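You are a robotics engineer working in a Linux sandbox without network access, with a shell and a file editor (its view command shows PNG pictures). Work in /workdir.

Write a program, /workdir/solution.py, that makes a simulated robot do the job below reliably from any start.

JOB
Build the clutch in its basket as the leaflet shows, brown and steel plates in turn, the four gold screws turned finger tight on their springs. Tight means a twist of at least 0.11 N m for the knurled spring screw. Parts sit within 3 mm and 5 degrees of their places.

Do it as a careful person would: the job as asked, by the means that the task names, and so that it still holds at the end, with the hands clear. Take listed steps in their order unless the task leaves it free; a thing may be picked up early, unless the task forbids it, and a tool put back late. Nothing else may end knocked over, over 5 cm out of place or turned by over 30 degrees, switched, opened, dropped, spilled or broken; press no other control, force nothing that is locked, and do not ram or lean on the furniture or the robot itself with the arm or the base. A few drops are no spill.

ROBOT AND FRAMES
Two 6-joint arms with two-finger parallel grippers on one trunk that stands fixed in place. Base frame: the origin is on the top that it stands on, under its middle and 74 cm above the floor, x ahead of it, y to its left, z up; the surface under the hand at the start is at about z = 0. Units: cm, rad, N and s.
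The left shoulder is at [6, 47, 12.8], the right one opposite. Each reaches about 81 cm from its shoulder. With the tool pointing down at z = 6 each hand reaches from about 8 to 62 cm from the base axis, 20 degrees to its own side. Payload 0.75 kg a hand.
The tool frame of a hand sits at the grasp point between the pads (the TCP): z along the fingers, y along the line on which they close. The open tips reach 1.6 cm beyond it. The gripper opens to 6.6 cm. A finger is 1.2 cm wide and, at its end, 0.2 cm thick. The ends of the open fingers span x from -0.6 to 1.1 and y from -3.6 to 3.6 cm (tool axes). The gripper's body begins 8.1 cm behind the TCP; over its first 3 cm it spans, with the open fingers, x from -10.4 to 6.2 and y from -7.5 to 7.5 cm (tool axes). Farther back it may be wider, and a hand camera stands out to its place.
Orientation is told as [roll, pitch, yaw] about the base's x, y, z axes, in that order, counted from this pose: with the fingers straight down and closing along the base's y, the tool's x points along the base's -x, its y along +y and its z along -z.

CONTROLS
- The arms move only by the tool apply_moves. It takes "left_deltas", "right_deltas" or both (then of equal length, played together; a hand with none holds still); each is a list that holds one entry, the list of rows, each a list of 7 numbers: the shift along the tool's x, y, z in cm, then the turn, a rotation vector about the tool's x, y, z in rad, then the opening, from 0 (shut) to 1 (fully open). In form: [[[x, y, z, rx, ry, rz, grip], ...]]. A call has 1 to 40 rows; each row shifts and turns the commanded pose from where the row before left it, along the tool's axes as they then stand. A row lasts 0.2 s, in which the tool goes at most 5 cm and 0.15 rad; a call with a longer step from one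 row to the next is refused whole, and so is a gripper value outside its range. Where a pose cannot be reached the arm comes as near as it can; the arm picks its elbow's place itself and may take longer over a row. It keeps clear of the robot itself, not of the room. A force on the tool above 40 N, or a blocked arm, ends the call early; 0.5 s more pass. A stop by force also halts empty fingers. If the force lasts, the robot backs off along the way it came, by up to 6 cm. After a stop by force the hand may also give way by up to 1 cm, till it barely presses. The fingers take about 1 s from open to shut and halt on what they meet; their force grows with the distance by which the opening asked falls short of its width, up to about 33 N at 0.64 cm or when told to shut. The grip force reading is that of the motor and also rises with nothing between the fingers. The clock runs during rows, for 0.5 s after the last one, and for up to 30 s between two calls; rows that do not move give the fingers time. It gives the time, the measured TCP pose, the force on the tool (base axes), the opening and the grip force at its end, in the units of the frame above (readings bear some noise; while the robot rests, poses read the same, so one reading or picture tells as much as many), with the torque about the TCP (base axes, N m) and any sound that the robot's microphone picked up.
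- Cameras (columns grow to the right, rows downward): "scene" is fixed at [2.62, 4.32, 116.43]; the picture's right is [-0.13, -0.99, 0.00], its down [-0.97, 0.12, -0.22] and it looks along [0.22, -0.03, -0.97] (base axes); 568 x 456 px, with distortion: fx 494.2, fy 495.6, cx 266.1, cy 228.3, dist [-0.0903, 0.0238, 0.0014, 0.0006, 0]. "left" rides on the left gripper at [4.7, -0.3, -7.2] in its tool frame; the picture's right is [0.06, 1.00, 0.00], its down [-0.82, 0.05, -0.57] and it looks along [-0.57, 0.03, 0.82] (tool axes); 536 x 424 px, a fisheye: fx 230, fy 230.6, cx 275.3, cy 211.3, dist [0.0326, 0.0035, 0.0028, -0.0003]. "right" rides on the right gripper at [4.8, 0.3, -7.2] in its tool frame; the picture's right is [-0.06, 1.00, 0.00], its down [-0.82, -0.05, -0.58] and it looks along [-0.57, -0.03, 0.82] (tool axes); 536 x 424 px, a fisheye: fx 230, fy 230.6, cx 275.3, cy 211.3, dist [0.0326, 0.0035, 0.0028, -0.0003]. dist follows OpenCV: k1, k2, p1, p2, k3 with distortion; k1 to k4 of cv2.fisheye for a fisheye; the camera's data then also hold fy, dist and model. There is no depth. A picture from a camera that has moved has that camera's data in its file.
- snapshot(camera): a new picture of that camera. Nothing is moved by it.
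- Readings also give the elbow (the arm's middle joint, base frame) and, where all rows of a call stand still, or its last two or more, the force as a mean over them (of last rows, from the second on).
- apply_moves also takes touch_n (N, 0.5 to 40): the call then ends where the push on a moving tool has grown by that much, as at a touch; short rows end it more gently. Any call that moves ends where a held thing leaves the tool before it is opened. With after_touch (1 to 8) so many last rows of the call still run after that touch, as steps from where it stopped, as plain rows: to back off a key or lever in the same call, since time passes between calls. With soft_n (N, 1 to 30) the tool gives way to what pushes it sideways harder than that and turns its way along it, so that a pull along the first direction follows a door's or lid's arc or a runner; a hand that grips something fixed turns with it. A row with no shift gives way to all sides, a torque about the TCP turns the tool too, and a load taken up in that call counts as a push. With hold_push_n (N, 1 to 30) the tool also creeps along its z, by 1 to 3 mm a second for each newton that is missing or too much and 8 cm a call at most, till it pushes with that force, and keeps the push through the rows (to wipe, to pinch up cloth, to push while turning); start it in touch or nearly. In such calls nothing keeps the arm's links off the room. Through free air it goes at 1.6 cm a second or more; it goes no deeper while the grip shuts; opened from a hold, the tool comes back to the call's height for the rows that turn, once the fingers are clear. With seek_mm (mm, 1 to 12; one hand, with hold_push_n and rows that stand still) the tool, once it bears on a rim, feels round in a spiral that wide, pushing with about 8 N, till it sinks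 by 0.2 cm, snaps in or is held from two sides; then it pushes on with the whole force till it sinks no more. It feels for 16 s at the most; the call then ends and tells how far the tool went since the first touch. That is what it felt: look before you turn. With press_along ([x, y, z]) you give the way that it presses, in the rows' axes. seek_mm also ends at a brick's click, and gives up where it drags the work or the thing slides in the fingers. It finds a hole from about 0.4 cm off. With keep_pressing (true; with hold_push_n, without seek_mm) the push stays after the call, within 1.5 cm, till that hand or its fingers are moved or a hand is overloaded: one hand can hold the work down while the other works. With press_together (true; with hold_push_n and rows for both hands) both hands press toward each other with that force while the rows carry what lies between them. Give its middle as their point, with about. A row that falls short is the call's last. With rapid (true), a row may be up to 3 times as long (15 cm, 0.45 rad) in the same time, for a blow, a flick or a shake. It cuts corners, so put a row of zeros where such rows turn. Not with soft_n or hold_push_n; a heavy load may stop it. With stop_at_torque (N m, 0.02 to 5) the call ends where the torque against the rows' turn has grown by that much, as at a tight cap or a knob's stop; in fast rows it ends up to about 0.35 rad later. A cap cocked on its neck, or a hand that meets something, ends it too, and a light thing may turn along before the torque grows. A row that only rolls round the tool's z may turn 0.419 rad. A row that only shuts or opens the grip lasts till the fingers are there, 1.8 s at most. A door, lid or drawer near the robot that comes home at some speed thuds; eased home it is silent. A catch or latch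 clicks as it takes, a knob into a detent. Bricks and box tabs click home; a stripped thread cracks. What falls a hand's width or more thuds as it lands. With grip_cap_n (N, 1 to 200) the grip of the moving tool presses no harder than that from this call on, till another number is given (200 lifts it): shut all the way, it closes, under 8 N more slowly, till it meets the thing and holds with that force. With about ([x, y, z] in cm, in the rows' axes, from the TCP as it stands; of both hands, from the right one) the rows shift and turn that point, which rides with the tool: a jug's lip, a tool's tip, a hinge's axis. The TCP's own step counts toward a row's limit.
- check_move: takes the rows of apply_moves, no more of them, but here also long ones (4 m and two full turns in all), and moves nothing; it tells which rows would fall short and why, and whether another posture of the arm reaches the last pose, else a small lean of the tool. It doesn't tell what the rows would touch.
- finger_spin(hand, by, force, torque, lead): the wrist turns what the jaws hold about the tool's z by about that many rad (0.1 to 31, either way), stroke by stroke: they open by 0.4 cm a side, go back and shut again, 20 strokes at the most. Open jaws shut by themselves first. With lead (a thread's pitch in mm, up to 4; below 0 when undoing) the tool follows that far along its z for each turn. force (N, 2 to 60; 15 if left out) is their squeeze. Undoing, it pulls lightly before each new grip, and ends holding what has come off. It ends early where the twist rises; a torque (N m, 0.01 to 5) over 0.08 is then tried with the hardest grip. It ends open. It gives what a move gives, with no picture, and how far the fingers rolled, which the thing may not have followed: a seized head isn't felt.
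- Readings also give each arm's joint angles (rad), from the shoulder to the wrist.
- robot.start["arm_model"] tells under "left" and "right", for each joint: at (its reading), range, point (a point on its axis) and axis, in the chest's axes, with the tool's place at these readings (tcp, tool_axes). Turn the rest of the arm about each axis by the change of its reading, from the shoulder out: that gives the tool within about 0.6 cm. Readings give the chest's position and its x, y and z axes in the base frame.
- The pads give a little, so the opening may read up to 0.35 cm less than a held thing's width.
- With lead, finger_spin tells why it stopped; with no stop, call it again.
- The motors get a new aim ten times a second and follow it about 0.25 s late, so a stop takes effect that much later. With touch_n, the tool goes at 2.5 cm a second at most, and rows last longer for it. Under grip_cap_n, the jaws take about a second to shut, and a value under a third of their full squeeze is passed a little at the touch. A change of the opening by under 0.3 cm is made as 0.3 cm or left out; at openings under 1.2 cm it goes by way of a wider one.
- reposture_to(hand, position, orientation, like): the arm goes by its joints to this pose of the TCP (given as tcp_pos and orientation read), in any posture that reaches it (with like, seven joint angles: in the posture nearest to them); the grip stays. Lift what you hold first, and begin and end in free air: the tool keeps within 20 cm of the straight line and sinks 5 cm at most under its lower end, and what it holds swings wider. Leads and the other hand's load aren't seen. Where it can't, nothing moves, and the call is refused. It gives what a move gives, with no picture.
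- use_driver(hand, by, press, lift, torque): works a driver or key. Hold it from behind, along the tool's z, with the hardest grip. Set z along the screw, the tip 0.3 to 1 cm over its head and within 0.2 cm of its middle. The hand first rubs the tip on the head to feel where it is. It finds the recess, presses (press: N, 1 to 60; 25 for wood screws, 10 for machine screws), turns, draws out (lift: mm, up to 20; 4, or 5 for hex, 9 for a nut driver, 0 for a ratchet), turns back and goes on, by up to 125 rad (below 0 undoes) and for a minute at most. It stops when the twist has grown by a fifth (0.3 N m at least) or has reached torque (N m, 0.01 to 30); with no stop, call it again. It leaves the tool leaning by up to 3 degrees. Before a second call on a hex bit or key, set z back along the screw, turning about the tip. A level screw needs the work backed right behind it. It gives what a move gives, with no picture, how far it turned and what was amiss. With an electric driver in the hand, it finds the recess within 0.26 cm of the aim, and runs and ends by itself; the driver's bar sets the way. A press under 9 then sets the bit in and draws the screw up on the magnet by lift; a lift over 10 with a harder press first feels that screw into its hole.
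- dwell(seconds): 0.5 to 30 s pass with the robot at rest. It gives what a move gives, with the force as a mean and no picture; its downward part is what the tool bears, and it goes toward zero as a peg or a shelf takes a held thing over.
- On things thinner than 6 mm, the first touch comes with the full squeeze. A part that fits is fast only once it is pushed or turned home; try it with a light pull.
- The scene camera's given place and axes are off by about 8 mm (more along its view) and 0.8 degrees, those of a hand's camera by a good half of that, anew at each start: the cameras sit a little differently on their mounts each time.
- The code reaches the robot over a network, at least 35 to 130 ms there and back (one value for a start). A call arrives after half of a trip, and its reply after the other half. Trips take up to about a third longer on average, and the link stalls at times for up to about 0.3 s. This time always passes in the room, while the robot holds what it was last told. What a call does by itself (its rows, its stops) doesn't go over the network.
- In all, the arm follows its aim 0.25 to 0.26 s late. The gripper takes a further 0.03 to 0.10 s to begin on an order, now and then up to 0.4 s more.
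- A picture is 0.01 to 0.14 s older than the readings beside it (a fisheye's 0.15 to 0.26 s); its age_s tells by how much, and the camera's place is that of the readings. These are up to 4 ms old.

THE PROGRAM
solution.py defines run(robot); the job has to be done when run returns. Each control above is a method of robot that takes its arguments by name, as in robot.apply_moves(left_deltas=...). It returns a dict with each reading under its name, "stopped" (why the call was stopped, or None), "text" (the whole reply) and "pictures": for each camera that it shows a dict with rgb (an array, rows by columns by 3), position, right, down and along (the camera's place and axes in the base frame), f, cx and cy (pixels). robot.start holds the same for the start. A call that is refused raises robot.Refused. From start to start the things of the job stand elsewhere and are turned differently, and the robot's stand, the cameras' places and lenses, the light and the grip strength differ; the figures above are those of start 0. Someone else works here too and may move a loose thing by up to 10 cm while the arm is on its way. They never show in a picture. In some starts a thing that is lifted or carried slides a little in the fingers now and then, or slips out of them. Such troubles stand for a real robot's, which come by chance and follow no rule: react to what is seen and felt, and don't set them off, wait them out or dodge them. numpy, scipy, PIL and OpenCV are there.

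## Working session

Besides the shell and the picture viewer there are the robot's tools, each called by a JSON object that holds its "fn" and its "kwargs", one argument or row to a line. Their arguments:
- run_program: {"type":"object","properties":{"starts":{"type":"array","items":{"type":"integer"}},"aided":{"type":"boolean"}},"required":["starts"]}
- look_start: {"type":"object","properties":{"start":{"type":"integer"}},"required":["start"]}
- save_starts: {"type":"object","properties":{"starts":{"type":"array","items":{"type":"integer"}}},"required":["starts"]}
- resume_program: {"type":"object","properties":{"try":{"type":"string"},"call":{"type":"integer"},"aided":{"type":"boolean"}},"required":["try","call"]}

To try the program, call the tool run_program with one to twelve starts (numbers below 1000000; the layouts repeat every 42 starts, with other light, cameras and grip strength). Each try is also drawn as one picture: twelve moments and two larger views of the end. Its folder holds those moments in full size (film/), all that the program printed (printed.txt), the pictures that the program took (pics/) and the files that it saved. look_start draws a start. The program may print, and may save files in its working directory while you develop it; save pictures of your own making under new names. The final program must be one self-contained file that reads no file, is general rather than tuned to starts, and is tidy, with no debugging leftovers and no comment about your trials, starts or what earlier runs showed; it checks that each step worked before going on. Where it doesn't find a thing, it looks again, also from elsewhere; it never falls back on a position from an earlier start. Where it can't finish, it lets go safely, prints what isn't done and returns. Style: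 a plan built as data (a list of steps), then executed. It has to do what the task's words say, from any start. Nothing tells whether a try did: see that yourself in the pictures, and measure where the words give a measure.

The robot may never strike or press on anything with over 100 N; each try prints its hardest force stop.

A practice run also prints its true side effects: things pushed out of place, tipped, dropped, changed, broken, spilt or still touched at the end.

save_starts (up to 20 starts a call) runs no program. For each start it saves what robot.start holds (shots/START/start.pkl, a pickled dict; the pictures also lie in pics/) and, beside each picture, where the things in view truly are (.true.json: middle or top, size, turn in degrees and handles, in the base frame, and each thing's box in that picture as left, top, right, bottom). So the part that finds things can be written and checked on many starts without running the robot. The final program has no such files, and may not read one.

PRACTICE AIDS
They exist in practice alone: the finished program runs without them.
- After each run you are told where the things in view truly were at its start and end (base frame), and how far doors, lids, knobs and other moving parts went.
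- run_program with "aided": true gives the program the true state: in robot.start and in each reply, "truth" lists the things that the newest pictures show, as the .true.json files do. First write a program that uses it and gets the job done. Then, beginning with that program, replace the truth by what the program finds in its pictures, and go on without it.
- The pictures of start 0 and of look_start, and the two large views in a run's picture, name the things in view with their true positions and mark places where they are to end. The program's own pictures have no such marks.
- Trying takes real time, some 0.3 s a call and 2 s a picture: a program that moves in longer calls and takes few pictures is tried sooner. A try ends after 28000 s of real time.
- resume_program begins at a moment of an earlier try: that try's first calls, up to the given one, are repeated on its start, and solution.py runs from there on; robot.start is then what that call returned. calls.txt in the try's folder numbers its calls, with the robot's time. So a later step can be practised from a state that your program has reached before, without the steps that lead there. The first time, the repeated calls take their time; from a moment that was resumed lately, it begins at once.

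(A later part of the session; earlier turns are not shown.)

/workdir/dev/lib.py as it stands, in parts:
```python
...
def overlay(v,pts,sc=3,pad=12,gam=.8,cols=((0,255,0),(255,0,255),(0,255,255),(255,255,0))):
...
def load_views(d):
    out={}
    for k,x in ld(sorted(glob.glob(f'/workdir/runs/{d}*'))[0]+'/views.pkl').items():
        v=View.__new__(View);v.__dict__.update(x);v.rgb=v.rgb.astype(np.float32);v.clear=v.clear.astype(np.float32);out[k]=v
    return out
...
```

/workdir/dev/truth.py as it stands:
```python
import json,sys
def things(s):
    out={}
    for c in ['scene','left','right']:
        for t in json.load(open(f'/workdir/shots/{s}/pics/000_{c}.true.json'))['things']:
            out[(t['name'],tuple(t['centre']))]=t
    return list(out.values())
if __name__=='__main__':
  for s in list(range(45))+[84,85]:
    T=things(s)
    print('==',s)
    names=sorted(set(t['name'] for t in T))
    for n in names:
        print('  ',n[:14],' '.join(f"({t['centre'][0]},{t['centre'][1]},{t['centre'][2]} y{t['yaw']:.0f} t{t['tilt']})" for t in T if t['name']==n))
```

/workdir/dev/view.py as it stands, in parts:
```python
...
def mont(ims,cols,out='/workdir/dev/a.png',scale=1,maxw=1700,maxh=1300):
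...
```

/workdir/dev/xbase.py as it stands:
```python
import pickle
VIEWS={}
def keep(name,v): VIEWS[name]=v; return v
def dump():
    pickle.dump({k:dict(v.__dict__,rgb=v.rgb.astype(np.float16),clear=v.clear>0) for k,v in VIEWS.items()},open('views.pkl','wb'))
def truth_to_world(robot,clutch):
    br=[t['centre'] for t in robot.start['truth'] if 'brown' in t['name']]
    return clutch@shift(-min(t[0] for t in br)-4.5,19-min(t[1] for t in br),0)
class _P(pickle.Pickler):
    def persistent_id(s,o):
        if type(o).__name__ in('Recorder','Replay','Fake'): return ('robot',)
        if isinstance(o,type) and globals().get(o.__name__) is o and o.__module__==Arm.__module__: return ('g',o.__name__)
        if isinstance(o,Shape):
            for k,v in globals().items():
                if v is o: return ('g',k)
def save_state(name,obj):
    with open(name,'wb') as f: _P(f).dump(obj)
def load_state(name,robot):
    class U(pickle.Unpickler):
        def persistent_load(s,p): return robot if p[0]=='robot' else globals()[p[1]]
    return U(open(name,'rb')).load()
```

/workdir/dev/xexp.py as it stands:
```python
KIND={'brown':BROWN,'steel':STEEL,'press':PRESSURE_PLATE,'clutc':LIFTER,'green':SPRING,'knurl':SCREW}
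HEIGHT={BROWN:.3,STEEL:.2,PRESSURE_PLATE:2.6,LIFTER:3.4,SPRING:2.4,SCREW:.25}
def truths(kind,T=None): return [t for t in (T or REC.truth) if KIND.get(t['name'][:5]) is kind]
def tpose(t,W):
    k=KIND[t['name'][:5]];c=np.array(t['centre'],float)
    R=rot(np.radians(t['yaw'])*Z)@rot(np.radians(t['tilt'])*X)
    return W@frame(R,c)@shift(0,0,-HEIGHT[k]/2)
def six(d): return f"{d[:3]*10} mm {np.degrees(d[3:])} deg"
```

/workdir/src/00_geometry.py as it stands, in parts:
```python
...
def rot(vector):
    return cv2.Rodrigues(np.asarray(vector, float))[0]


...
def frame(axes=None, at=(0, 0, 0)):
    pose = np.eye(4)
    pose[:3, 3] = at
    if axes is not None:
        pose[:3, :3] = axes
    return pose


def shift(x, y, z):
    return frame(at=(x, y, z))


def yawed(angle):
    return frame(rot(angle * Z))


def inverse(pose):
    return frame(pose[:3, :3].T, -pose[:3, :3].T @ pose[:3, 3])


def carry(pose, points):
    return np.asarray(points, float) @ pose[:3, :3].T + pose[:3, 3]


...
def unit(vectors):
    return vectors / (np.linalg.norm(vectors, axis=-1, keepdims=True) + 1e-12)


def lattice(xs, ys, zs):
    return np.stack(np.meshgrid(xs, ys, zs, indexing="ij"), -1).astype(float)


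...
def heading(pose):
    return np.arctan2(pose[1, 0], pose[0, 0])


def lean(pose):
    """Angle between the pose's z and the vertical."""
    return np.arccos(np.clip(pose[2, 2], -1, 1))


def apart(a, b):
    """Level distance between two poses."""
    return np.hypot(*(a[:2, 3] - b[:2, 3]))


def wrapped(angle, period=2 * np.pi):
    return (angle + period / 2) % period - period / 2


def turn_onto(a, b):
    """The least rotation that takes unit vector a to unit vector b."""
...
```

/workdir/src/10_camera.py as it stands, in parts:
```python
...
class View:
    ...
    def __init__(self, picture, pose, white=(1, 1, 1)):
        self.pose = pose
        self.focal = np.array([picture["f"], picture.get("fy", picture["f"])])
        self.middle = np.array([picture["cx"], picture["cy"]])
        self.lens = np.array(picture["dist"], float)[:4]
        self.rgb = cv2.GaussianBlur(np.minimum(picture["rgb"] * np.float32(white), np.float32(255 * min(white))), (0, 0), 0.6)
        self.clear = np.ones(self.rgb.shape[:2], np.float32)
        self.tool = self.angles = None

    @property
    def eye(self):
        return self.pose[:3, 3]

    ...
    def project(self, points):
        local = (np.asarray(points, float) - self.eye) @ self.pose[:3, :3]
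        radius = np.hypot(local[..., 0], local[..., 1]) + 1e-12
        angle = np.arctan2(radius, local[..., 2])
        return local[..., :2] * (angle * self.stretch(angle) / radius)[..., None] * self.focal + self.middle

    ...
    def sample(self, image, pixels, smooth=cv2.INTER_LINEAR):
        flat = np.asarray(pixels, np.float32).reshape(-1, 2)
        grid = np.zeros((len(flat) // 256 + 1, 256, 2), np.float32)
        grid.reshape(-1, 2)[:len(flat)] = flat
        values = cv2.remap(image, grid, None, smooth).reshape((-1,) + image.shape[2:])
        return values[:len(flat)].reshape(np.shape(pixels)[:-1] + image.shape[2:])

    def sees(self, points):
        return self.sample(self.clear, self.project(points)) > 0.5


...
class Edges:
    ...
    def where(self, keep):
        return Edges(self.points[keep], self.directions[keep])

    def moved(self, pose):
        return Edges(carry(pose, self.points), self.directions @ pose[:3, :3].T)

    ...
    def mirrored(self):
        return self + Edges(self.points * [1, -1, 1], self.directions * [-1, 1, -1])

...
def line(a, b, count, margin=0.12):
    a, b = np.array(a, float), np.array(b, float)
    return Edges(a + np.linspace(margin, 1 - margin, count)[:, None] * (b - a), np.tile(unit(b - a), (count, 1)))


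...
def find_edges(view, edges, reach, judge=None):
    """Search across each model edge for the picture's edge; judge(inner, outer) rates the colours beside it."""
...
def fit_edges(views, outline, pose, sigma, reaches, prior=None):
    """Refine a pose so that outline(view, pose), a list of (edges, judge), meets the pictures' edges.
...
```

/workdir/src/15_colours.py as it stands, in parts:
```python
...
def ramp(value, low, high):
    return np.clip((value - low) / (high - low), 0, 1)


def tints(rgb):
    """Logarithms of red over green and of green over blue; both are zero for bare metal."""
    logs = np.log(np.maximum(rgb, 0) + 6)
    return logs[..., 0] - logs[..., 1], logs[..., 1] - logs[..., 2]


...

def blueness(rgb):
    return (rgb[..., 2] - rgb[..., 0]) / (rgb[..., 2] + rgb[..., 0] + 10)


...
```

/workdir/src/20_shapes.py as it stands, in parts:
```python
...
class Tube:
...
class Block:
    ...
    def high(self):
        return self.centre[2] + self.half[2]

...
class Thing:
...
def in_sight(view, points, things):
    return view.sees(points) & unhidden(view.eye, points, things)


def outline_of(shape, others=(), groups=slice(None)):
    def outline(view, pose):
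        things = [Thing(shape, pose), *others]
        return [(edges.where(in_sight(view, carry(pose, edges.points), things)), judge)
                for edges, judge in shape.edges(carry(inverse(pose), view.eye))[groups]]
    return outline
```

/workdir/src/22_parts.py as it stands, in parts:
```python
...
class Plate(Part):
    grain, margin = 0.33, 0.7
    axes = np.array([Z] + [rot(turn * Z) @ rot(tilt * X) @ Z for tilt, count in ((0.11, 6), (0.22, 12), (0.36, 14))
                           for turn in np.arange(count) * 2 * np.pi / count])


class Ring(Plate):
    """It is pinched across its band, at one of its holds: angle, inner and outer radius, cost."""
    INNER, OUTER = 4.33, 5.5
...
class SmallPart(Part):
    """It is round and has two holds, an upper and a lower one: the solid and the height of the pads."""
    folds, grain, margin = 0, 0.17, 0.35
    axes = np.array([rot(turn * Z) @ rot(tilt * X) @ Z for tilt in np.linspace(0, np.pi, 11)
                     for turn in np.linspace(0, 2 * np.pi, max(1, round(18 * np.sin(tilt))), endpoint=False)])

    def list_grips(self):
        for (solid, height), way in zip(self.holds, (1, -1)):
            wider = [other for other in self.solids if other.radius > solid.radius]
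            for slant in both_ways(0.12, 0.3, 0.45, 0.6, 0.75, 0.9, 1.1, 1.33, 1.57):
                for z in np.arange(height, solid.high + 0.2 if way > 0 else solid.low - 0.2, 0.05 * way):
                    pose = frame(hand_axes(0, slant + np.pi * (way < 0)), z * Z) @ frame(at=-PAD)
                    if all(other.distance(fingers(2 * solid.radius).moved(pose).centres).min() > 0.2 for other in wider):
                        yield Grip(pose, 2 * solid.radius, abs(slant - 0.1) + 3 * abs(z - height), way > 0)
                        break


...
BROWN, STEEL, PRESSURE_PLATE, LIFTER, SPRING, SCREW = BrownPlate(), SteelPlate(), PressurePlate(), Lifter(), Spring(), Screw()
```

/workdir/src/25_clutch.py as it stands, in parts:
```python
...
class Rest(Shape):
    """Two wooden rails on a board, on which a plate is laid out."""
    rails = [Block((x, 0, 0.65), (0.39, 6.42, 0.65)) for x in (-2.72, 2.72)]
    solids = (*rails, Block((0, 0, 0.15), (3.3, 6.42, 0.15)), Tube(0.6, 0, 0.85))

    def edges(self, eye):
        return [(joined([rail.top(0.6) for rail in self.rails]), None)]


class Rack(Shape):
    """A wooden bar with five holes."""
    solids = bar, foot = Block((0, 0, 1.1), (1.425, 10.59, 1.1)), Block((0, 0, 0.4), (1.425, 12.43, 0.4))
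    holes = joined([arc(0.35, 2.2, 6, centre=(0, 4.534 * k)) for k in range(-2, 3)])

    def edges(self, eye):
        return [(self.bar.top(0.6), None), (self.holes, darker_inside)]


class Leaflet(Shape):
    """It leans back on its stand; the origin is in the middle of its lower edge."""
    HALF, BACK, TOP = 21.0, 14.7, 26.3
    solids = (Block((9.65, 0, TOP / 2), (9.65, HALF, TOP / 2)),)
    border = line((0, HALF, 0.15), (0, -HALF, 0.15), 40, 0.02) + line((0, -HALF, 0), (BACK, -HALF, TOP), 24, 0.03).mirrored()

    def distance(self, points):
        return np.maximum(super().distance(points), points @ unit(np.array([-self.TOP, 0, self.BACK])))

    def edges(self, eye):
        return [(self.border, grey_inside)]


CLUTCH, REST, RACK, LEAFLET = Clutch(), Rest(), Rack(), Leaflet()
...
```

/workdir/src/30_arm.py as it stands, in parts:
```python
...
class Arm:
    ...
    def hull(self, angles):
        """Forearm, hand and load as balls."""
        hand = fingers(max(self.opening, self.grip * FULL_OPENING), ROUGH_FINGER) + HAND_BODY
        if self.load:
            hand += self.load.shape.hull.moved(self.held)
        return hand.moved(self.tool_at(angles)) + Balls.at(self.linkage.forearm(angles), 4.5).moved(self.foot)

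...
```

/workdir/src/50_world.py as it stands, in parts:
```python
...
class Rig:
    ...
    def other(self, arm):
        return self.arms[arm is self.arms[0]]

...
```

```bash
cd /workdir; python - <<'E'
s=open('src/10_camera.py').read()
s=s.replace('''        self.tool = self.angles = None
''','''        self.tool = self.angles = None
        self.layers = {}
''')
s=s.replace('''    def sees(self''','''    def shows(self, colour, pixels):
        """How much of a colour the picture has at the pixels."""
        if colour not in self.layers:
            self.layers[colour] = colour(self.rgb).astype(np.float32)
        return self.sample(self.layers[colour], pixels)

    def sees(self''')
open('src/10_camera.py','w').write(s)
s=open('src/15_colours.py').read()
s=s.replace('''def blueness''','''def light_wood(rgb):
    """Wood that is lighter than the wood round it."""
    wood = (1 - np.maximum.reduce([colour(rgb) for colour in (brown, gold, green, grey)])) * ramp(tints(rgb)[1], 0.1, 0.2)
    shade = np.log(rgb[..., 1] + 10)
    usual = cv2.GaussianBlur(shade * wood, (0, 0), 14) / (cv2.GaussianBlur(wood, (0, 0), 14) + 1e-3)
    return 0.4 + wood * (ramp(shade - usual, -0.1, 0.15) - 0.4)


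def blueness''')
open('src/15_colours.py','w').write(s)
s=open('dev/lib.py').read()
s=s.replace("v.__dict__.update(x);","v.__dict__.update(x);v.layers={};")
open('dev/lib.py','w').write(s)
s=open('dev/xbase.py').read()
s=s.replace("clear=v.clear>0)","clear=v.clear>0,layers={})")
open('dev/xbase.py','w').write(s)
E
cat > src/45_finding.py <<'E'
# ---------------------------------------------------------------- finding things in pictures

class Chart:
    """The pictures laid onto a level plane and averaged."""
    CELL = 0.2

    def __init__(self, views, low, high, z):
        self.points = lattice(np.arange(low[0], high[0], self.CELL), np.arange(low[1], high[1], self.CELL), [z])[:, :, 0]
        self.sheets = []
        for view in views:
            distance = np.linalg.norm(self.points - view.eye, axis=2)
            pixels = view.project(self.points).astype(np.float32)
            weight = view.sample(view.clear, pixels) * ramp((view.eye[2] - z) / distance, 0.3, 0.7) * (30 / distance) ** 3
            self.sheets.append((view, pixels, weight.astype(np.float32)))
        self.cover = sum(weight for _, _, weight in self.sheets)

    def of(self, colour):
        return sum(weight * view.shows(colour, pixels) for view, pixels, weight in self.sheets) / (self.cover + 0.01)

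    def matches(self, colour, footprint, size, margin, turns, least):
        """Level poses, the best first, at which a footprint (a distance function) has the colour and its border has not."""
        ticks = self.CELL * np.arange(-int((size + margin) / self.CELL), int((size + margin) / self.CELL) + 1)
        layer, scores = self.of(colour), []
        for turn in turns:
            gap = footprint(lattice(ticks, ticks, [0])[:, :, 0] @ rot(turn * Z))
            inner, outer = gap < 0, (gap > 0.35 * margin) & (gap < margin)
            scores.append(cv2.filter2D(layer, -1, inner / inner.sum() - outer / outer.sum(), borderType=cv2.BORDER_REPLICATE))
        best = np.max(scores, 0)
        peaks = np.argwhere((best > least) & (best == ndimage.maximum_filter(best, 2 * int(min(size, 3) / self.CELL) + 1)))
        return [shift(*self.points[i, j]) @ yawed(turns[np.argmax([score[i, j] for score in scores])])
                for i, j in sorted(peaks, key=lambda peak: -best[tuple(peak)])]


def best_views(views, points, others, count):
    """The nearest views that show most of the points."""
    near = sorted(views, key=lambda view: np.linalg.norm(view.eye - points.mean(0)))
    near = [view for view in near if view.sees(points).mean() > 0.55][:2 * count]
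    return [view for view in near if in_sight(view, points, others).mean() > 0.5][:count]


def find_fixtures(views, shape, guesses, others):
    found = []
    for guess in guesses:
        pose = frame(guess[:3, :3], guess[:3, 3] * [1, 1, 0])
        if all(thing.distance(carry(pose, Z)) > 1.5 for thing in found + others):
            chosen = best_views(views, carry(pose, shape.edges(Z)[0][0].points), [], 4)
            fit = fit_edges(chosen, outline_of(shape, others), pose, [1, 1, 0.1, 0.005, 0.005, 0.1], shape.reaches)
            print(type(shape).__name__, fit.pose[:3,3], round(np.degrees(heading(fit.pose))), round(fit.support,2), fit.count)
            if fit.support > shape.least_support and fit.count > 60:
                found.append(Thing(shape, shift(*fit.pose[:2, 3], 0) @ yawed(heading(fit.pose))))
    return found


class Shadows:
    """How well a part, turned in various ways about its core, covers its colours in the pictures."""

    def __init__(self, views, part, core, turns):
        self.part, self.core, self.turns = part, core, np.array(turns)
        self.marks = [(view, *self.cast(view)) for view in views]

    def cast(self, view):
        """March a sheaf of rays up to the part; gives where each comes nearest, and its weight for each colour."""
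        part = self.part
        reach = np.linalg.norm(part.hull.centres - part.core, axis=1).max() + part.margin
        ticks = np.arange(-reach, reach, part.grain)
        sheaf = lattice(ticks, ticks, [0]).reshape(-1, 3)
        sheaf = sheaf[np.linalg.norm(sheaf, axis=1) < reach] @ turn_onto(Z, unit(self.core - view.eye)).T
        rays = unit(sheaf + self.core - view.eye)
        points, rays = (sheaf - reach * rays) @ self.turns + part.core, rays @ self.turns
        closest, gap = points, np.full(points.shape[:2], np.inf)
        for _ in range(16):
            ahead = part.distance(points)
            closest, gap = np.where((ahead < gap)[..., None], points, closest), np.minimum(gap, ahead)
            points = points + rays * np.maximum(ahead, 0)[..., None]
        struck = np.argmin([solid.distance(closest) for solid in part.solids], 0)
        offsets = (closest - part.core) @ self.turns.transpose(0, 2, 1)
        seen = view.sees(self.core + offsets)
        hits = {colour: seen & (gap < 0.03) & np.array([own is colour for own in part.colours])[struck] for colour in part.colours}
        border = seen & (gap > 0.08) & (gap < part.margin)
        area = hits[part.colours[0]].sum(1, keepdims=True) + 3
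        weights = {colour: 1.5 * hit / area for colour, hit in hits.items()}
        weights[part.colours[0]] = hits[part.colours[0]] / area - border / (border.sum(1, keepdims=True) + 3)
        used = np.argsort(gap >= part.margin, axis=1, kind="stable")[:, :(gap < part.margin).sum(1).max()]
        return np.take_along_axis(offsets, used[..., None], 1), {colour: np.take_along_axis(weight, used, 1) for colour, weight in weights.items()}

    def rate(self, shifts):
        """A score up to about 1 for each shift (rows) and turn (columns)."""
        scores = 0
        for view, offsets, weights in self.marks:
            slides = view.project(self.core + shifts) - view.project(self.core)
            pixels = view.project(self.core + offsets).astype(np.float32) + slides.astype(np.float32)[:, None, None]
            scores += sum(((view.shows(colour, pixels) - 0.3) * weight).sum(2) for colour, weight in weights.items())
        lowest = [self.part.lowest(self.pose(turn)) for turn in self.turns] + shifts[:, 2:]
        return scores / len(self.marks) - 0.5 * np.maximum(-0.15 - lowest, 0)

    def pose(self, turn, moved=0.0):
        return frame(turn, self.core + moved - turn @ self.part.core)

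    def best(self, step, across, upward, count=1):
        """The best poses and their scores within some steps, no two turned alike."""
        level = step * np.arange(-across, across + 1)
        shifts = lattice(level, level, step * np.arange(-upward, upward + 1)).reshape(-1, 3)
        scores = self.rate(shifts) - 0.01 * np.linalg.norm(shifts, axis=1, keepdims=True)
        chosen = []
        for k in np.argsort(-scores.max(0)):
            if len(chosen) < count and all(self.turns[k][:, 2] @ self.turns[j][:, 2] < np.cos(self.part.unlike) for j in chosen):
                chosen.append(k)
        return [(self.pose(self.turns[k], shifts[scores[:, k].argmax()]), scores[:, k].max()) for k in chosen]


def shadow_score(views, part, pose):
    return Shadows(views, part, carry(pose, part.core), [pose[:3, :3]]).rate(np.zeros((1, 3)))[0, 0]


def keyed(views, part, pose, others):
    """A plate's pose, turned about its axis until its tabs, teeth or holes meet the pictures."""
    def score(trial):
        return sum(find_edges(view, edges.moved(trial), 2, judge)[2].sum() + 20 * shadow_score([view], part, trial) for view, edges, judge in marks)

    marks = [(view, *part.edges(carry(inverse(pose), view.eye))[-1]) for view in views]
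    turns = [pose[:3, :3] @ rot(turn * Z) for turn in np.arange(0, 2 * np.pi / part.folds, 0.045)]
    shadows = Shadows(views, part, carry(pose, part.core), turns)
    edges = [np.mean([find_edges(view, edges.moved(shadows.pose(turn)), 2, judge)[2].mean() for view, edges, judge in marks]) for turn in turns]
    return shadows.pose(turns[np.argmax(edges + 2 * shadows.rate(np.zeros((1, 3)))[0])])


def locate(views, part, guess, others, doubt=1.5, finely=True):
    """The pose of a part whose core lies within doubt of the guess, turned in any way; and a score up to about 1."""
    step = 1.5 * part.grain
    (pose, score), = Shadows(views, part, carry(guess, part.core), [guess[:3, :3]]).best(step, round(doubt / step), round(min(doubt, 1.5) / step))
    if score < 0.12:
        return pose, score
    turns = [turn_onto(guess[:3, 2], axis) @ guess[:3, :3] for axis in part.axes]
    results = []
    for pose, _ in Shadows(views, part, carry(pose, part.core), turns).best(part.grain, 1, 1, 4 if finely else 1):
        (pose, score), = Shadows(views, part, carry(pose, part.core), [pose[:3, :3]]).best(part.grain / 2, 3, 3)
        if finely or part.folds:
            sigma = [0.2, 0.2, 0.2, 0.12, 0.12, 0.05]
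            if part.folds:
                pose = keyed(views, part, fit_edges(views, outline_of(part, others, slice(1)), pose, sigma, (5, 3, 2)).pose, others)
            fit = fit_edges(views, outline_of(part, others), pose, sigma, (4, 3, 2, 1.5))
            pose, score = fit.pose, (2 * shadow_score(views, part, fit.pose) + fit.support) / 3
        results.append((pose, score))
    return max(results, key=lambda result: result[1])
E
python - <<'E'
s=open('/workdir/src/22_parts.py').read()
s=s.replace("    grain, margin = 0.33, 0.7\n","    grain, margin, unlike = 0.3, 0.7, 0.2\n").replace("    folds, grain, margin = 0, 0.17, 0.35","    folds, grain, margin, unlike = 0, 0.17, 0.35, 0.5")
open('/workdir/src/22_parts.py','w').write(s)
s=open('/workdir/src/25_clutch.py').read()
s=s.replace('''Tube(0.6, 0, 0.85))
''','''Tube(0.6, 0, 0.85))
    reaches, least_support = (4, 3, 2), 0.4

    def footprint(self, points):
        return np.minimum(*(rail.distance(points + rail.centre[2] * Z) for rail in self.rails))
''')
s=s.replace('''for k in range(-2, 3)])
''','''for k in range(-2, 3)])
    reaches, least_support = (6, 3, 2), 0.4

    def footprint(self, points):
        return self.bar.distance(points + Z)
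''')
s=s.replace('''24, 0.03).mirrored()
''','''24, 0.03).mirrored()
    reaches, least_support = (25, 15, 8, 4, 3), 0.3

    def footprint(self, points):
        return np.where(points[..., 0] < 2.5, self.distance(points + 0.3 * Z), np.inf)
''')
open('/workdir/src/25_clutch.py','w').write(s)
E
cd dev; cat > t.py <<'E'
from lib import *
exec(open('xbase.py').read());exec(open('xexp.py').read())
ims=[]
for d in sys.argv[1:]:
    V=load_views(d);S=[v for k,v in V.items() if not k.startswith('close')];L=load_state(glob.glob(f'/workdir/runs/{d}*')[0]+'/end.pkl',None)
    t=time.time();c=Chart(S,(0,-64),(74,64),1.3);print('chart',time.time()-t);oth=[L.world.clutch]
    lf=find_fixtures(S,LEAFLET,Chart(S,(20,-40),(74,40),.3).matches(grey,LEAFLET.footprint,22,2.5,np.arange(-.6,.61,.06),.25)[:3],oth)
    turns=np.arange(0,np.pi,np.pi/36)
    r=find_fixtures(S,REST,c.matches(light_wood,REST.footprint,7,1,turns,.12)[:10],oth+lf)
    k=find_fixtures(S,RACK,Chart(S,(0,-64),(74,64),2.2).matches(light_wood,RACK.footprint,11,1.2,turns,.12)[:5],oth+lf+r);print(time.time()-t)
    ims+=[(255*c.of(light_wood))[::-1,::-1].astype(np.uint8),(255*c.of(grey))[::-1,::-1].astype(np.uint8)]
mont(ims,2)
E
python t.py 019_start7 019_start19 018
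```

```text
chart 0.4282808303833008
Leaflet [49.444  5.871  0.259] -3 0.79 258
Leaflet [ 71.836 -40.485  -0.017] -2 0.47 249
Leaflet [44.569 40.929 -0.002] -1 0.06 277
Rest [ 21.208 -30.973   0.056] -2 0.99 354
Rest [38.762 22.543  0.049] -2 0.88 361
Rest [22.788 23.016 -0.057] -2 0.88 368
Rest [23.336 39.145 -0.154] -2 0.78 320
Rest [ 21.699 -14.929   0.016] -2 0.8 338
Rest [ 15.777 -30.755   0.076] -2 0.64 334
Rest [ 26.656 -31.147   0.023] -2 0.45 310
Rest [28.683 38.847 -0.019] -2 0.46 336
Rest [ 38.698 -27.775   0.319] -2 0.28 334
Rest [17.36  23.2   -0.062] -2 0.44 301
Rack [ 40.451 -23.533   0.092] -2 0.97 421
Rack [ 45.171 -12.199   0.039] 0 0.17 363
Rack [ 45.156 -18.065   0.056] -3 0.19 429
Rack [ 0.047 37.098 -0.273] 91 0.25 353
3.2074413299560547
chart 0.42429018020629883
Leaflet [56.696 -0.65   0.35 ] 3 0.75 242
Leaflet [42.977 39.827 -0.003] 1 0.08 232
Rest [ 27.937 -28.787  -0.021] 0 0.98 303
Rest [43.709  9.169  0.047] 0 0.87 364
Rest [ 28.036 -44.794   0.017] 0 0.81 329
Rest [27.624 25.067  0.105] 0 0.86 344
Rest [27.707  9.089  0.077] 0 0.87 358
Rest [ 33.463 -44.697   0.03 ] 0 0.59 356
Rest [22.286  9.08   0.08 ] 0 0.49 309
Rest [ 22.505 -28.823  -0.016] 0 0.66 319
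Rack [ 46.982 -36.721   0.039] 0 0.99 344
Rack [ 51.201 -35.43    0.015] -2 0.21 368
3.0008575916290283
chart 0.4386162757873535
Leaflet [50.208 -3.519  0.259] 4 0.76 237
Leaflet [73.005 39.8   -0.009] 1 0.49 183
Rest [38.446 14.475 -0.08 ] 1 0.88 311
Rest [22.344 14.261 -0.121] 1 0.86 358
Rest [ 22.921 -23.69    0.079] 1 0.83 309
Rest [ 23.045 -39.745  -0.024] 1 0.85 314
Rest [22.171 30.298  0.042] 1 0.91 359
Rest [ 38.545 -27.546  -0.137] 1 0.37 284
Rest [16.926 14.213  0.005] 1 0.58 368
Rest [ 40.49  -34.593   0.056] 0 0.31 312
Rest [ 43.833 -27.463   0.133] 0 0.26 276
Rack [ 42.03  -31.449   0.08 ] 1 0.99 273
Rack [ 46.422 -26.105  -0.012] 0 0.2 340
Rack [66.937 27.333 -0.066] 0 0.49 279
Rack [14.859 56.129  0.107] 51 0.26 384
3.0759713649749756
```

View /workdir/dev/a.png

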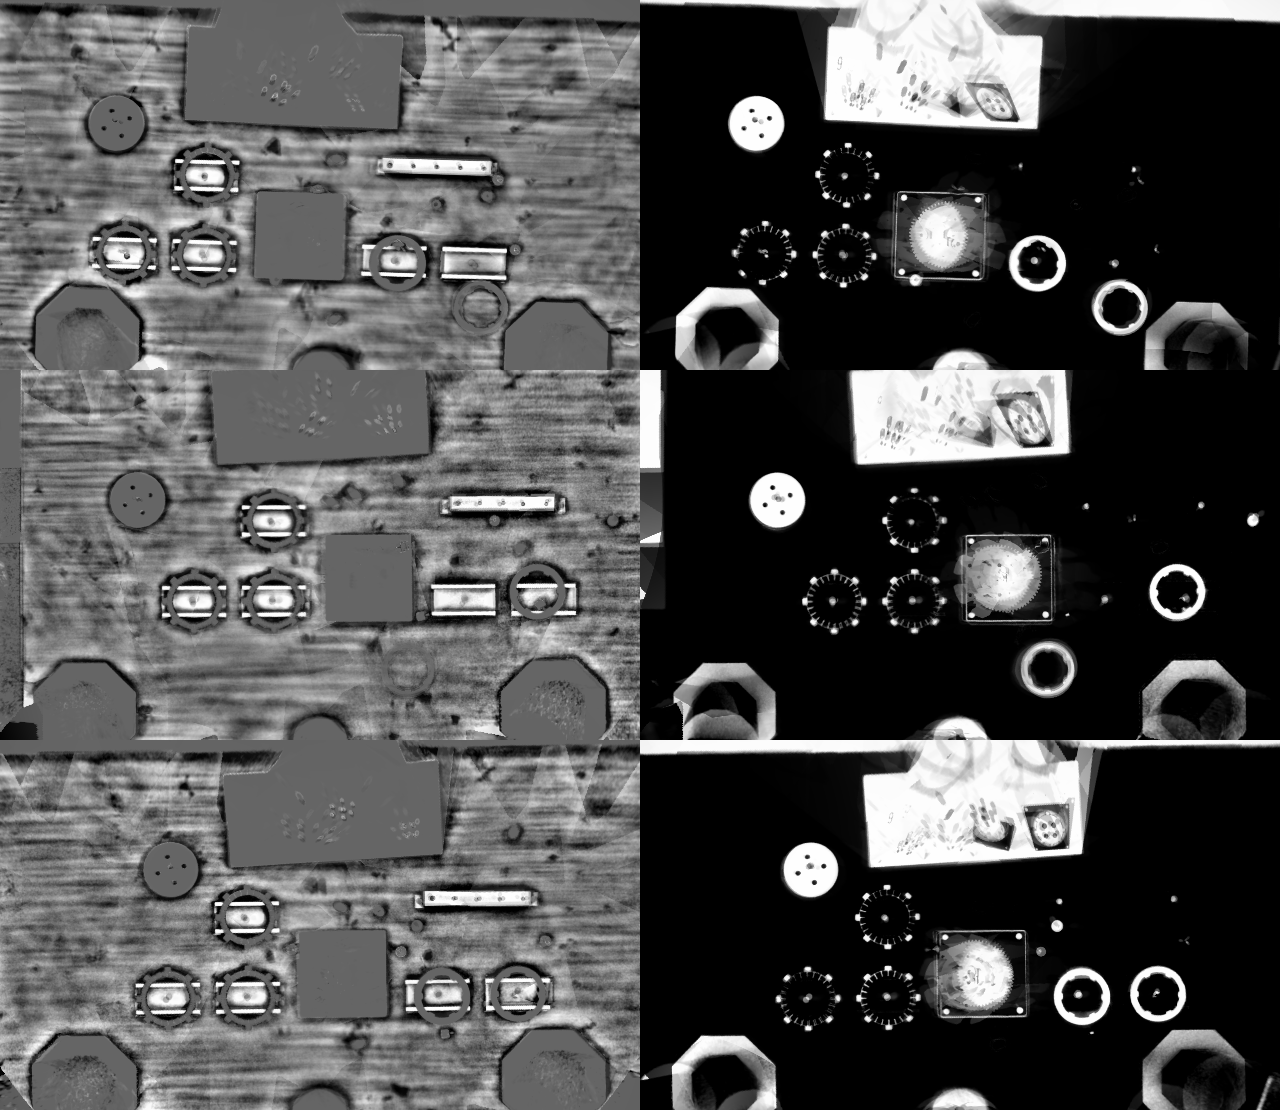

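```bash
cd /workdir; python - <<'E'
s=open('src/45_finding.py').read()
old=s[s.index("def find_fixtures"):s.index("class Shadows")]
s=s.replace(old,'''def find_fixtures(views, shape, chart, others):
    fits = []
    for guess in chart.matches(shape, shape.turns, 0.12)[:3 * shape.most]:
        pose = frame(guess[:3, :3], guess[:3, 3] * [1, 1, 0])
        chosen = best_views(views, carry(pose, shape.edges(Z)[0][0].points), [], 4)
        fits.append(fit_edges(chosen, outline_of(shape, others), pose, [1, 1, 0.1, 0.005, 0.005, 0.1], shape.reaches))
    found = []
    for fit in sorted(fits, key=lambda fit: -fit.support):
        if fit.support > 0.55 and fit.count > 60 and all(thing.distance(carry(fit.pose, Z)) > 3 for thing in found + others):
            found.append(Thing(shape, shift(*fit.pose[:2, 3], 0) @ yawed(heading(fit.pose))))
    return found[:shape.most]


''')
old=s[s.index("    def matches"):s.index("        best = np.max")]
s=s.replace(old,'''    def matches(self, shape, turns, least):
        """Level poses, the best first, at which the shape's footprint has its colour and the border round it has not."""
        cells = int((shape.size + shape.border) / self.CELL)
        ticks = self.CELL * np.arange(-cells, cells + 1)
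        layer, scores = self.of(shape.colours[0]), []
        for turn in turns:
            gap = shape.footprint(lattice(ticks, ticks, [0])[:, :, 0] @ rot(turn * Z))
            inner, outer = gap < 0, (gap > 0.35 * shape.border) & (gap < shape.border)
            scores.append(cv2.filter2D(layer, -1, inner / inner.sum() - outer / outer.sum(), borderType=cv2.BORDER_REPLICATE))
''').replace("2 * int(min(size, 3) / self.CELL) + 1","int(min(shape.size, 6) / self.CELL) | 1")
old=s[s.index("    def score(trial)"):s.index("    marks = [(view, *part.edges")]
s=s.replace(old,'').replace("def keyed(views, part, pose, others)","def keyed(views, part, pose)").replace("(5, 3, 2)).pose, others)","(5, 3, 2)).pose)")
s+='''

def is_taken(thing, others):
    """Whether other things already fill the place of a thing."""
    if isinstance(thing.shape, SmallPart):
        return any(other.distance(thing.core) < 0.35 or (other.shape is SPRING and np.linalg.norm(other.core - thing.core) < 1.2) for other in others)
    return any(np.mean(other.distance(thing.rims) < 0.15) > 0.4 for other in others)


def find_parts(views, part, charts, others, count):
    """Up to count such parts beside the other things, the surest first."""
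    found = []
    for chart in charts:
        tried = 0
        for guess in chart.matches(part, [0.0], 0.14):
            thing = Thing(part, guess @ frame(at=-part.core))
            known = others + [earlier for earlier, _ in found]
            if tried < count + 5 and not is_taken(thing, known):
                tried += 1
                chosen = best_views(views, thing.rims, others, 4)
                if len(chosen) > 1:
                    thing.pose, score = locate(chosen, part, thing.pose, others, finely=False)
                    print('   ',part.name,guess[:3,3],thing.core,round(score,2),is_taken(thing, known))
                    if score > part.least_score and not is_taken(thing, known):
                        found.append((thing, score))
    return [thing for thing, _ in sorted(found, key=lambda entry: -entry[1])[:count]]
'''
open('src/45_finding.py','w').write(s)
s=open('src/25_clutch.py').read()
s=s.replace("    reaches, least_support = (4, 3, 2), 0.4","    colours, border, turns, reaches, most = (light_wood,), 1.0, np.arange(36) * np.pi / 36, (4, 3, 2), 5")
s=s.replace("    reaches, least_support = (6, 3, 2), 0.4","    colours, border, turns, reaches, most = (light_wood,), 1.2, Rest.turns, (6, 3, 2), 1")
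s=s.replace("    reaches, least_support = (25, 15, 8, 4, 3), 0.3","    colours, border, turns, reaches, most = (grey,), 2.5, np.arange(-1.2, 1.21, 0.06), (25, 15, 8, 4, 3), 1")
s=s.replace("    border = line((0, HALF, 0.15), (0, -HALF, 0.15), 40, 0.02) + line((0, -HALF, 0),","    outline = line((0, HALF, 0.35), (0, -HALF, 0.35), 40, 0.02) + line((0, -HALF, 0.2),").replace("[(self.border, grey_inside)]","[(self.outline, grey_inside)]")
open('src/25_clutch.py','w').write(s)
s=open('src/22_parts.py').read()
s=s.replace("    grain, margin, unlike = 0.3, 0.7, 0.2\n","    grain, margin, border, unlike, least_score = 0.3, 0.7, 1.5, 0.2, 0.45\n").replace("    folds, grain, margin, unlike = 0, 0.17, 0.35, 0.5","    folds, grain, margin, border, unlike, least_score = 0, 0.17, 0.35, 1.5, 0.5, 0.3")
s=s.replace('''np.arange(count) * 2 * np.pi / count])
''','''np.arange(count) * 2 * np.pi / count])

    def footprint(self, points):
        return self.solids[0].distance(points + self.core)
''')
s=s.replace('''endpoint=False)])

    def list_grips''','''endpoint=False)])

    def footprint(self, points):
        return np.linalg.norm(points, axis=-1) - 0.85

    def list_grips''')
open('src/22_parts.py','w').write(s)
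E
cd dev; cat > t.py <<'E'
from lib import *
from truth import things
exec(open('xbase.py').read());exec(open('xexp.py').read())
for d in sys.argv[1:]:
    dd=glob.glob(f'/workdir/runs/{d}*')[0];V=load_views(d);S=[v for k,v in V.items() if not k.startswith('close')];L=load_state(dd+'/end.pkl',None)
    T=things(int(dd.split('start')[1])%42);br=[t['centre'] for t in T if 'brown' in t['name']];c=L.world.clutch.pose;c=c@yawed(wrapped(heading(c),np.pi/2)-heading(c))
    W=c@shift(-min(t[0] for t in br)-4.5,19-min(t[1] for t in br),0)
    t=time.time();C=[Chart(S,(0,-64),(74,64),z) for z in(1.3,.3,2.2)];oth=[L.world.clutch]+L.world.fixtures[:3]
    for sh,ch in((LEAFLET,C[1]),(REST,C[0]),(RACK,C[2])): f=find_fixtures(S,sh,ch,oth);oth=oth+f;print(type(sh).__name__,len(f))
    for p,n in((PRESSURE_PLATE,1),(BROWN,3),(STEEL,2),(SPRING,4),(SCREW,4),(LIFTER,1)):
        F=find_parts(S,p,C,oth,n);oth=oth+F
        for t_ in truths(p,T):
            P=tpose(t_,W);mid=carry(P,HEIGHT[p]/2*Z);f=min(F,key=lambda f:np.linalg.norm(f.core-mid),default=None)
            if f: print(p.name,mid,'err',carry(f.pose,HEIGHT[p]/2*Z)-mid,'tilt',t_['tilt'],round(np.degrees(lean(f.pose))),'yaw',round(np.degrees(wrapped(heading(f.pose)-heading(P)+np.pi/2,2*np.pi/(p.folds or 1)))) if p.folds else '')
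    print(time.time()-t)
E
python t.py 019_start7
```

```text
Leaflet 1
Rest 5
Rack 1
    pressure plate [49.2 40.6  1.3] [49.397 40.603  0.742] 0.81 False
    pressure plate [ 21.2 -15.6   1.3] [ 21.22  -15.619   1.182] 0.39 False
    pressure plate [ 12.4 -32.2   1.3] [ 12.421 -32.367   0.301] 0.14 False
    pressure plate [ 73.8 -59.6   1.3] [ 73.674 -59.456   0.943] -0.04 False
    pressure plate [ 73.8 -64.    1.3] [ 73.478 -63.451   1.268] 0.12 False
    pressure plate [ 12.4 -32.2   0.3] [ 12.423 -32.363   0.268] 0.15 False
    pressure plate [ 21.2 -15.4   0.3] [ 21.222 -15.617   1.182] 0.39 False
    pressure plate [  0.  -39.    0.3] [  2.01  -39.854   1.297] 0.2 True
    pressure plate [ 73.8 -64.    0.3] [ 74.15  -63.039   1.23 ] 0.22 False
    pressure plate [48.8 40.6  2.2] [49.398 40.603  0.741] 0.81 True
    pressure plate [ 21.2 -15.6   2.2] [ 21.22  -15.619   1.182] 0.39 False
    pressure plate [ 12.6 -31.8   2.2] [ 12.419 -32.368   0.314] 0.14 False
    pressure plate [ 72.4 -60.    2.2] [ 71.954 -59.981   1.328] -0.27 False
    pressure plate [ 73.4 -49.4   2.2] [ 72.981 -49.849   1.318] -0.2 False
pressure plate [49.42 40.52  1.3 ] err [-0.018  0.083  0.142] tilt 0 0 yaw 1
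    brown plate [39.  22.4  1.3] [38.77  22.575  1.519] 0.83 False
    brown plate [23.4 39.   1.3] [23.249 38.998  1.448] 0.69 False
    brown plate [22.8 23.   1.3] [22.801 23.041  1.439] 0.84 False
    brown plate [39.2 22.   0.3] [38.77  22.575  1.518] 0.83 True
    brown plate [22.6 22.8  0.3] [22.801 23.041  1.439] 0.84 True
    brown plate [38.8 22.8  2.2] [38.77  22.574  1.518] 0.83 True
    brown plate [23.2 39.   2.2] [23.25  38.999  1.447] 0.69 True
    brown plate [22.8 23.2  2.2] [22.801 23.041  1.439] 0.84 True
brown plate [22.854 23.052  1.5  ] err [-0.053 -0.011 -0.061] tilt 0 0 yaw 0
brown plate [23.36  39.044  1.5  ] err [-0.111 -0.046 -0.052] tilt 0 0 yaw 0
brown plate [38.846 22.545  1.5  ] err [-0.076  0.029  0.019] tilt 0 0 yaw 0
    steel plate [ 21.2 -15.6   1.3] [ 21.245 -15.631   1.298] 0.87 False
    steel plate [ 12.4 -32.2   1.3] [ 12.352 -32.342   0.161] 0.82 False
    steel plate [49.2 40.6  1.3] [49.415 40.591  0.83 ] 0.51 True
    steel plate [ 17.  -24.2   1.3] [ 17.111 -24.261   0.948] -0.01 False
    steel plate [ 17.2 -24.2   0.3] [ 17.65 -24.2    0.75] 0.11 False
    steel plate [  3.6 -35.4   0.3] [  4.05 -35.4    0.75] 0.07 False
    steel plate [ 21.4 -15.8   2.2] [ 21.245 -15.631   1.299] 0.87 True
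    steel plate [ 12.4 -32.    2.2] [ 12.352 -32.342   0.161] 0.82 True
    steel plate [48.8 40.6  2.2] [49.412 40.591  0.833] 0.51 True
steel plate [ 21.228 -15.616   1.4  ] err [ 0.016 -0.015 -0.102] tilt 0 0 yaw 0
steel plate [ 12.294 -32.341   0.3  ] err [ 0.057 -0.    -0.139] tilt 2 2 yaw -1
    spring [ 34.6 -33.6   1.3] [ 34.685 -33.6     1.3  ] 0.79 False
    spring [10.  -2.8  1.3] [10.    -2.885  1.3  ] 0.78 False
    spring [ 33.  -23.4   1.3] [ 33.    -23.315   1.215] 0.67 False
    spring [42.2 -3.4  1.3] [42.115 -3.4    1.385] 0.79 False
spring [ 34.567 -33.547   1.2  ] err [ 0.118 -0.053  0.1  ] tilt 0 0 yaw 
spring [42.127 -3.372  1.2  ] err [-0.012 -0.028  0.185] tilt 0 0 yaw 
spring [ 32.891 -23.289   1.2  ] err [ 0.109 -0.026  0.015] tilt 0 0 yaw 
spring [ 9.924 -2.952  1.2  ] err [0.076 0.067 0.1  ] tilt 0 0 yaw 
    screw [ 38.  -35.6   1.3] [ 37.915 -35.6     1.3  ] 0.81 False
    screw [ 23.8 -39.    1.3] [ 23.885 -39.085   1.13 ] 0.77 False
    screw [36.   0.4  1.3] [36.085  0.485  1.13 ] 0.83 False
    screw [ 24.8 -15.8   2.2] [ 24.97  -15.8     1.945] 0.87 False
    screw [36.   1.6  2.2] [36.085  0.41   1.01 ] 0.84 True
    screw [35.6 -0.4  2.2] [36.11   0.45   1.095] 0.74 True
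screw [ 37.802 -35.651   1.4  ] err [-0.015 -0.023  0.352] tilt 161 162 yaw 
screw [ 23.789 -39.009   1.2  ] err [ 0.096 -0.076  0.405] tilt 180 180 yaw 
screw [35.944  0.426  1.3  ] err [0.141 0.059 0.305] tilt 178 180 yaw 
screw [ 24.511 -16.22    2.2  ] err [ 0.87   0.183 -0.255] tilt 102 90 yaw 
    lifter [17.8  8.8  1.3] [17.885  8.97   2.065] 0.75 False
    lifter [ 16.4 -34.4   1.3] [ 16.91  -32.785   1.385] 0.37 False
    lifter [  8.4 -29.8   1.3] [  8.74  -29.545   1.385] 0.47 False
    lifter [ 12.4 -36.8   1.3] [ 12.825 -36.63    1.64 ] 0.26 False
    lifter [ 12.4 -27.6   1.3] [ 13.08  -27.345   1.385] 0.37 False
    lifter [  8.4 -34.6   1.3] [  8.315 -34.6     1.385] 0.23 False
    lifter [ 25.6 -17.8   0.3] [ 25.26 -18.48   1.49] 0.46 True
    lifter [ 17.2 -12.8   0.3] [ 17.115 -13.31    1.49 ] 0.49 True
    lifter [ 16.8 -17.2   0.3] [ 17.14  -17.965   1.575] 0.43 True
    lifter [43.2 26.   0.3] [43.03  26.425  2.   ] 0.19 False
    lifter [34.8 26.2  0.3] [34.715 26.285  1.49 ] 0.24 True
    lifter [ 25.6 -13.8   2.2] [ 25.685 -13.63    1.69 ] 0.49 True
    lifter [ 17.2 -13.6   2.2] [ 17.37  -13.175   1.945] 0.49 False
    lifter [ 25.2 -18.2   2.2] [ 25.115 -18.54    1.945] 0.5 False
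    lifter [ 16.  -34.6   2.2] [ 16.935 -33.07    1.265] 0.4 True
    lifter [ 17.  -17.6   2.2] [ 16.915 -17.855   1.605] 0.46 True
    lifter [ 21.  -20.4   2.2] [ 21.17  -20.57    1.605] 0.45 True
lifter [17.903  8.902  1.7  ] err [-0.018  0.068  0.165] tilt 0 0 yaw 
43.832640171051025
```

```bash
cd /workdir; python - <<'E'
s=open('src/45_finding.py').read()
old=s[s.index("def find_parts"):]
s=s.replace(old,'''def find_parts(views, part, charts, others, count, rejected=()):
    """Up to count such parts beside the other things, the surest first."""
    found, tried = [], list(rejected)
    for _, guess in sorted((match for chart in charts for match in chart.matches(part, [0.0], 0.14)), key=lambda match: -match[0]):
        thing = Thing(part, guess @ frame(at=-part.core))
        known = others + [earlier for earlier, _ in found]
        if is_taken(thing, known) or any(apart(guess, earlier) < 1.3 for earlier in tried):
            continue
        if len(tried) > len(rejected) + count + 6 or sum(score > 0.62 for _, score in found) >= count:
            break
        tried.append(guess)
        chosen = best_views(views, thing.rims, others, 4)
        if len(chosen) > 1:
            thing.pose, score = locate(chosen, part, thing.pose, others, finely=False)
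            if score > part.least_score and not is_taken(thing, known):
                found.append((thing, score))
    return [thing for thing, _ in sorted(found, key=lambda entry: -entry[1])[:count]]
''')
old=s[s.index("        return [shift(*self.points[i, j])"):s.index("def best_views")]
s=s.replace(old,'''        return [(best[i, j], shift(*self.points[i, j]) @ yawed(turns[np.argmax([score[i, j] for score in scores])]))
                for i, j in sorted(peaks, key=lambda peak: -best[tuple(peak)])]


''').replace("for guess in chart.matches(shape, shape.turns","for _, guess in chart.matches(shape, shape.turns").replace("Level poses, the best first, at","Scores and level poses, the best first, at")
open('src/45_finding.py','w').write(s)
s=open('src/22_parts.py').read()
s=s.replace("0.3, 0.7, 1.5, 0.2, 0.45","0.3, 0.7, 1.5, 0.2, 0.5")
open('src/22_parts.py','w').write(s)
E
cd dev; cat > t2.py <<'E'
from lib import *
from truth import things
exec(open('xbase.py').read());exec(open('xexp.py').read())
ims=[]
for d in sys.argv[1:]:
    dd=glob.glob(f'/workdir/runs/{d}*')[0];V=load_views(d);L=load_state(dd+'/end.pkl',None)
    for k in [k for k in V if k.startswith('close') and k.endswith('_0')]:
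        vs=[V[k],V[k[:-1]+'1']];p=[p for p in KIND.values() if p.name in k][0];P=vs[0].guess;t=time.time()
        pose,sc=locate(vs,p,frame(at=carry(P,p.core)+[.4,-.3,.2]-p.core),[L.world.clutch]);m=HEIGHT[p]/2*Z
        f=fit_edges(vs,outline_of(p,[L.world.clutch]),pose,[.1]*3+[.05]*3,(1.5,))
        print(k[:-2],round(sc,2),round(f.support,2),'err',carry(pose,m)-carry(P,m),'tilt',round(np.degrees(lean(P))),round(np.degrees(lean(pose)),1),'low',round(p.lowest(pose),2),'yaw',round(np.degrees(wrapped(heading(pose)-heading(P)+np.pi/2,2*np.pi/p.folds))) if p.folds else '',round(time.time()-t,1))
        if not p.folds:
          for v in vs: ims.append(cv2.resize(overlay(v,[carry(pose,e.points) for e,_ in outline_of(p)(v,pose)],5,10),(210,210)))
mont(ims,8)
E
python t2.py 019_start7 019_start30
```

```text
close0_screw 0.91 0.72 err [ 0.169 -0.083  0.283] tilt 180 179.4 low 0.25 yaw  0.5
close1_screw 0.9 0.72 err [ 0.054 -0.033  0.312] tilt 161 160.2 low 0.29 yaw  0.4
close3_steel plate 0.93 0.93 err [ 0.012  0.05  -0.06 ] tilt 2 1.6 low -0.01 yaw -1 0.9
close5_screw 0.89 0.76 err [ 0.013 -0.067  0.124] tilt 102 103.6 low 1.25 yaw  0.4
close6_steel plate 0.88 0.91 err [ 0.049 -0.046 -0.003] tilt 0 0.9 low 1.21 yaw 0 0.9
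close9_screw 0.86 0.73 err [ 0.04  -0.037  0.091] tilt 178 178.6 low 0.15 yaw  0.4
close10_lifter 0.85 0.83 err [-0.011 -0.016  0.061] tilt 0 2.2 low 0.05 yaw  0.4
close12_brown plate 0.86 0.94 err [-0.033  0.001  0.019] tilt 0 0.2 low 1.35 yaw 0 0.9
close0_screw 0.95 0.78 err [ 0.097 -0.041  0.303] tilt 180 179.4 low 0.27 yaw  0.4
close1_steel plate 0.91 0.94 err [ 0.117 -0.057  0.065] tilt 8 8.2 low 0.08 yaw 0 0.9
close2_screw 0.94 0.76 err [0.14  0.022 0.347] tilt 180 179.3 low 0.31 yaw  0.4
close3_screw 0.94 0.79 err [0.053 0.019 0.333] tilt 180 179.4 low 0.3 yaw  0.4
close4_lifter 0.65 0.78 err [0.13  0.051 0.218] tilt 107 105.1 low 0.17 yaw  0.4
close6_spring 0.77 0.69 err [0.079 0.019 0.345] tilt 0 0.3 low 0.39 yaw  0.2
close7_steel plate 0.89 0.91 err [0.046 0.013 0.068] tilt 0 0.8 low 1.29 yaw 0 0.9
close9_screw 0.94 0.79 err [0.046 0.041 0.228] tilt 180 179.3 low 0.19 yaw  0.4
close12_brown plate 0.89 0.94 err [ 0.006 -0.05  -0.043] tilt 0 0.1 low 1.3 yaw 0 0.9
```

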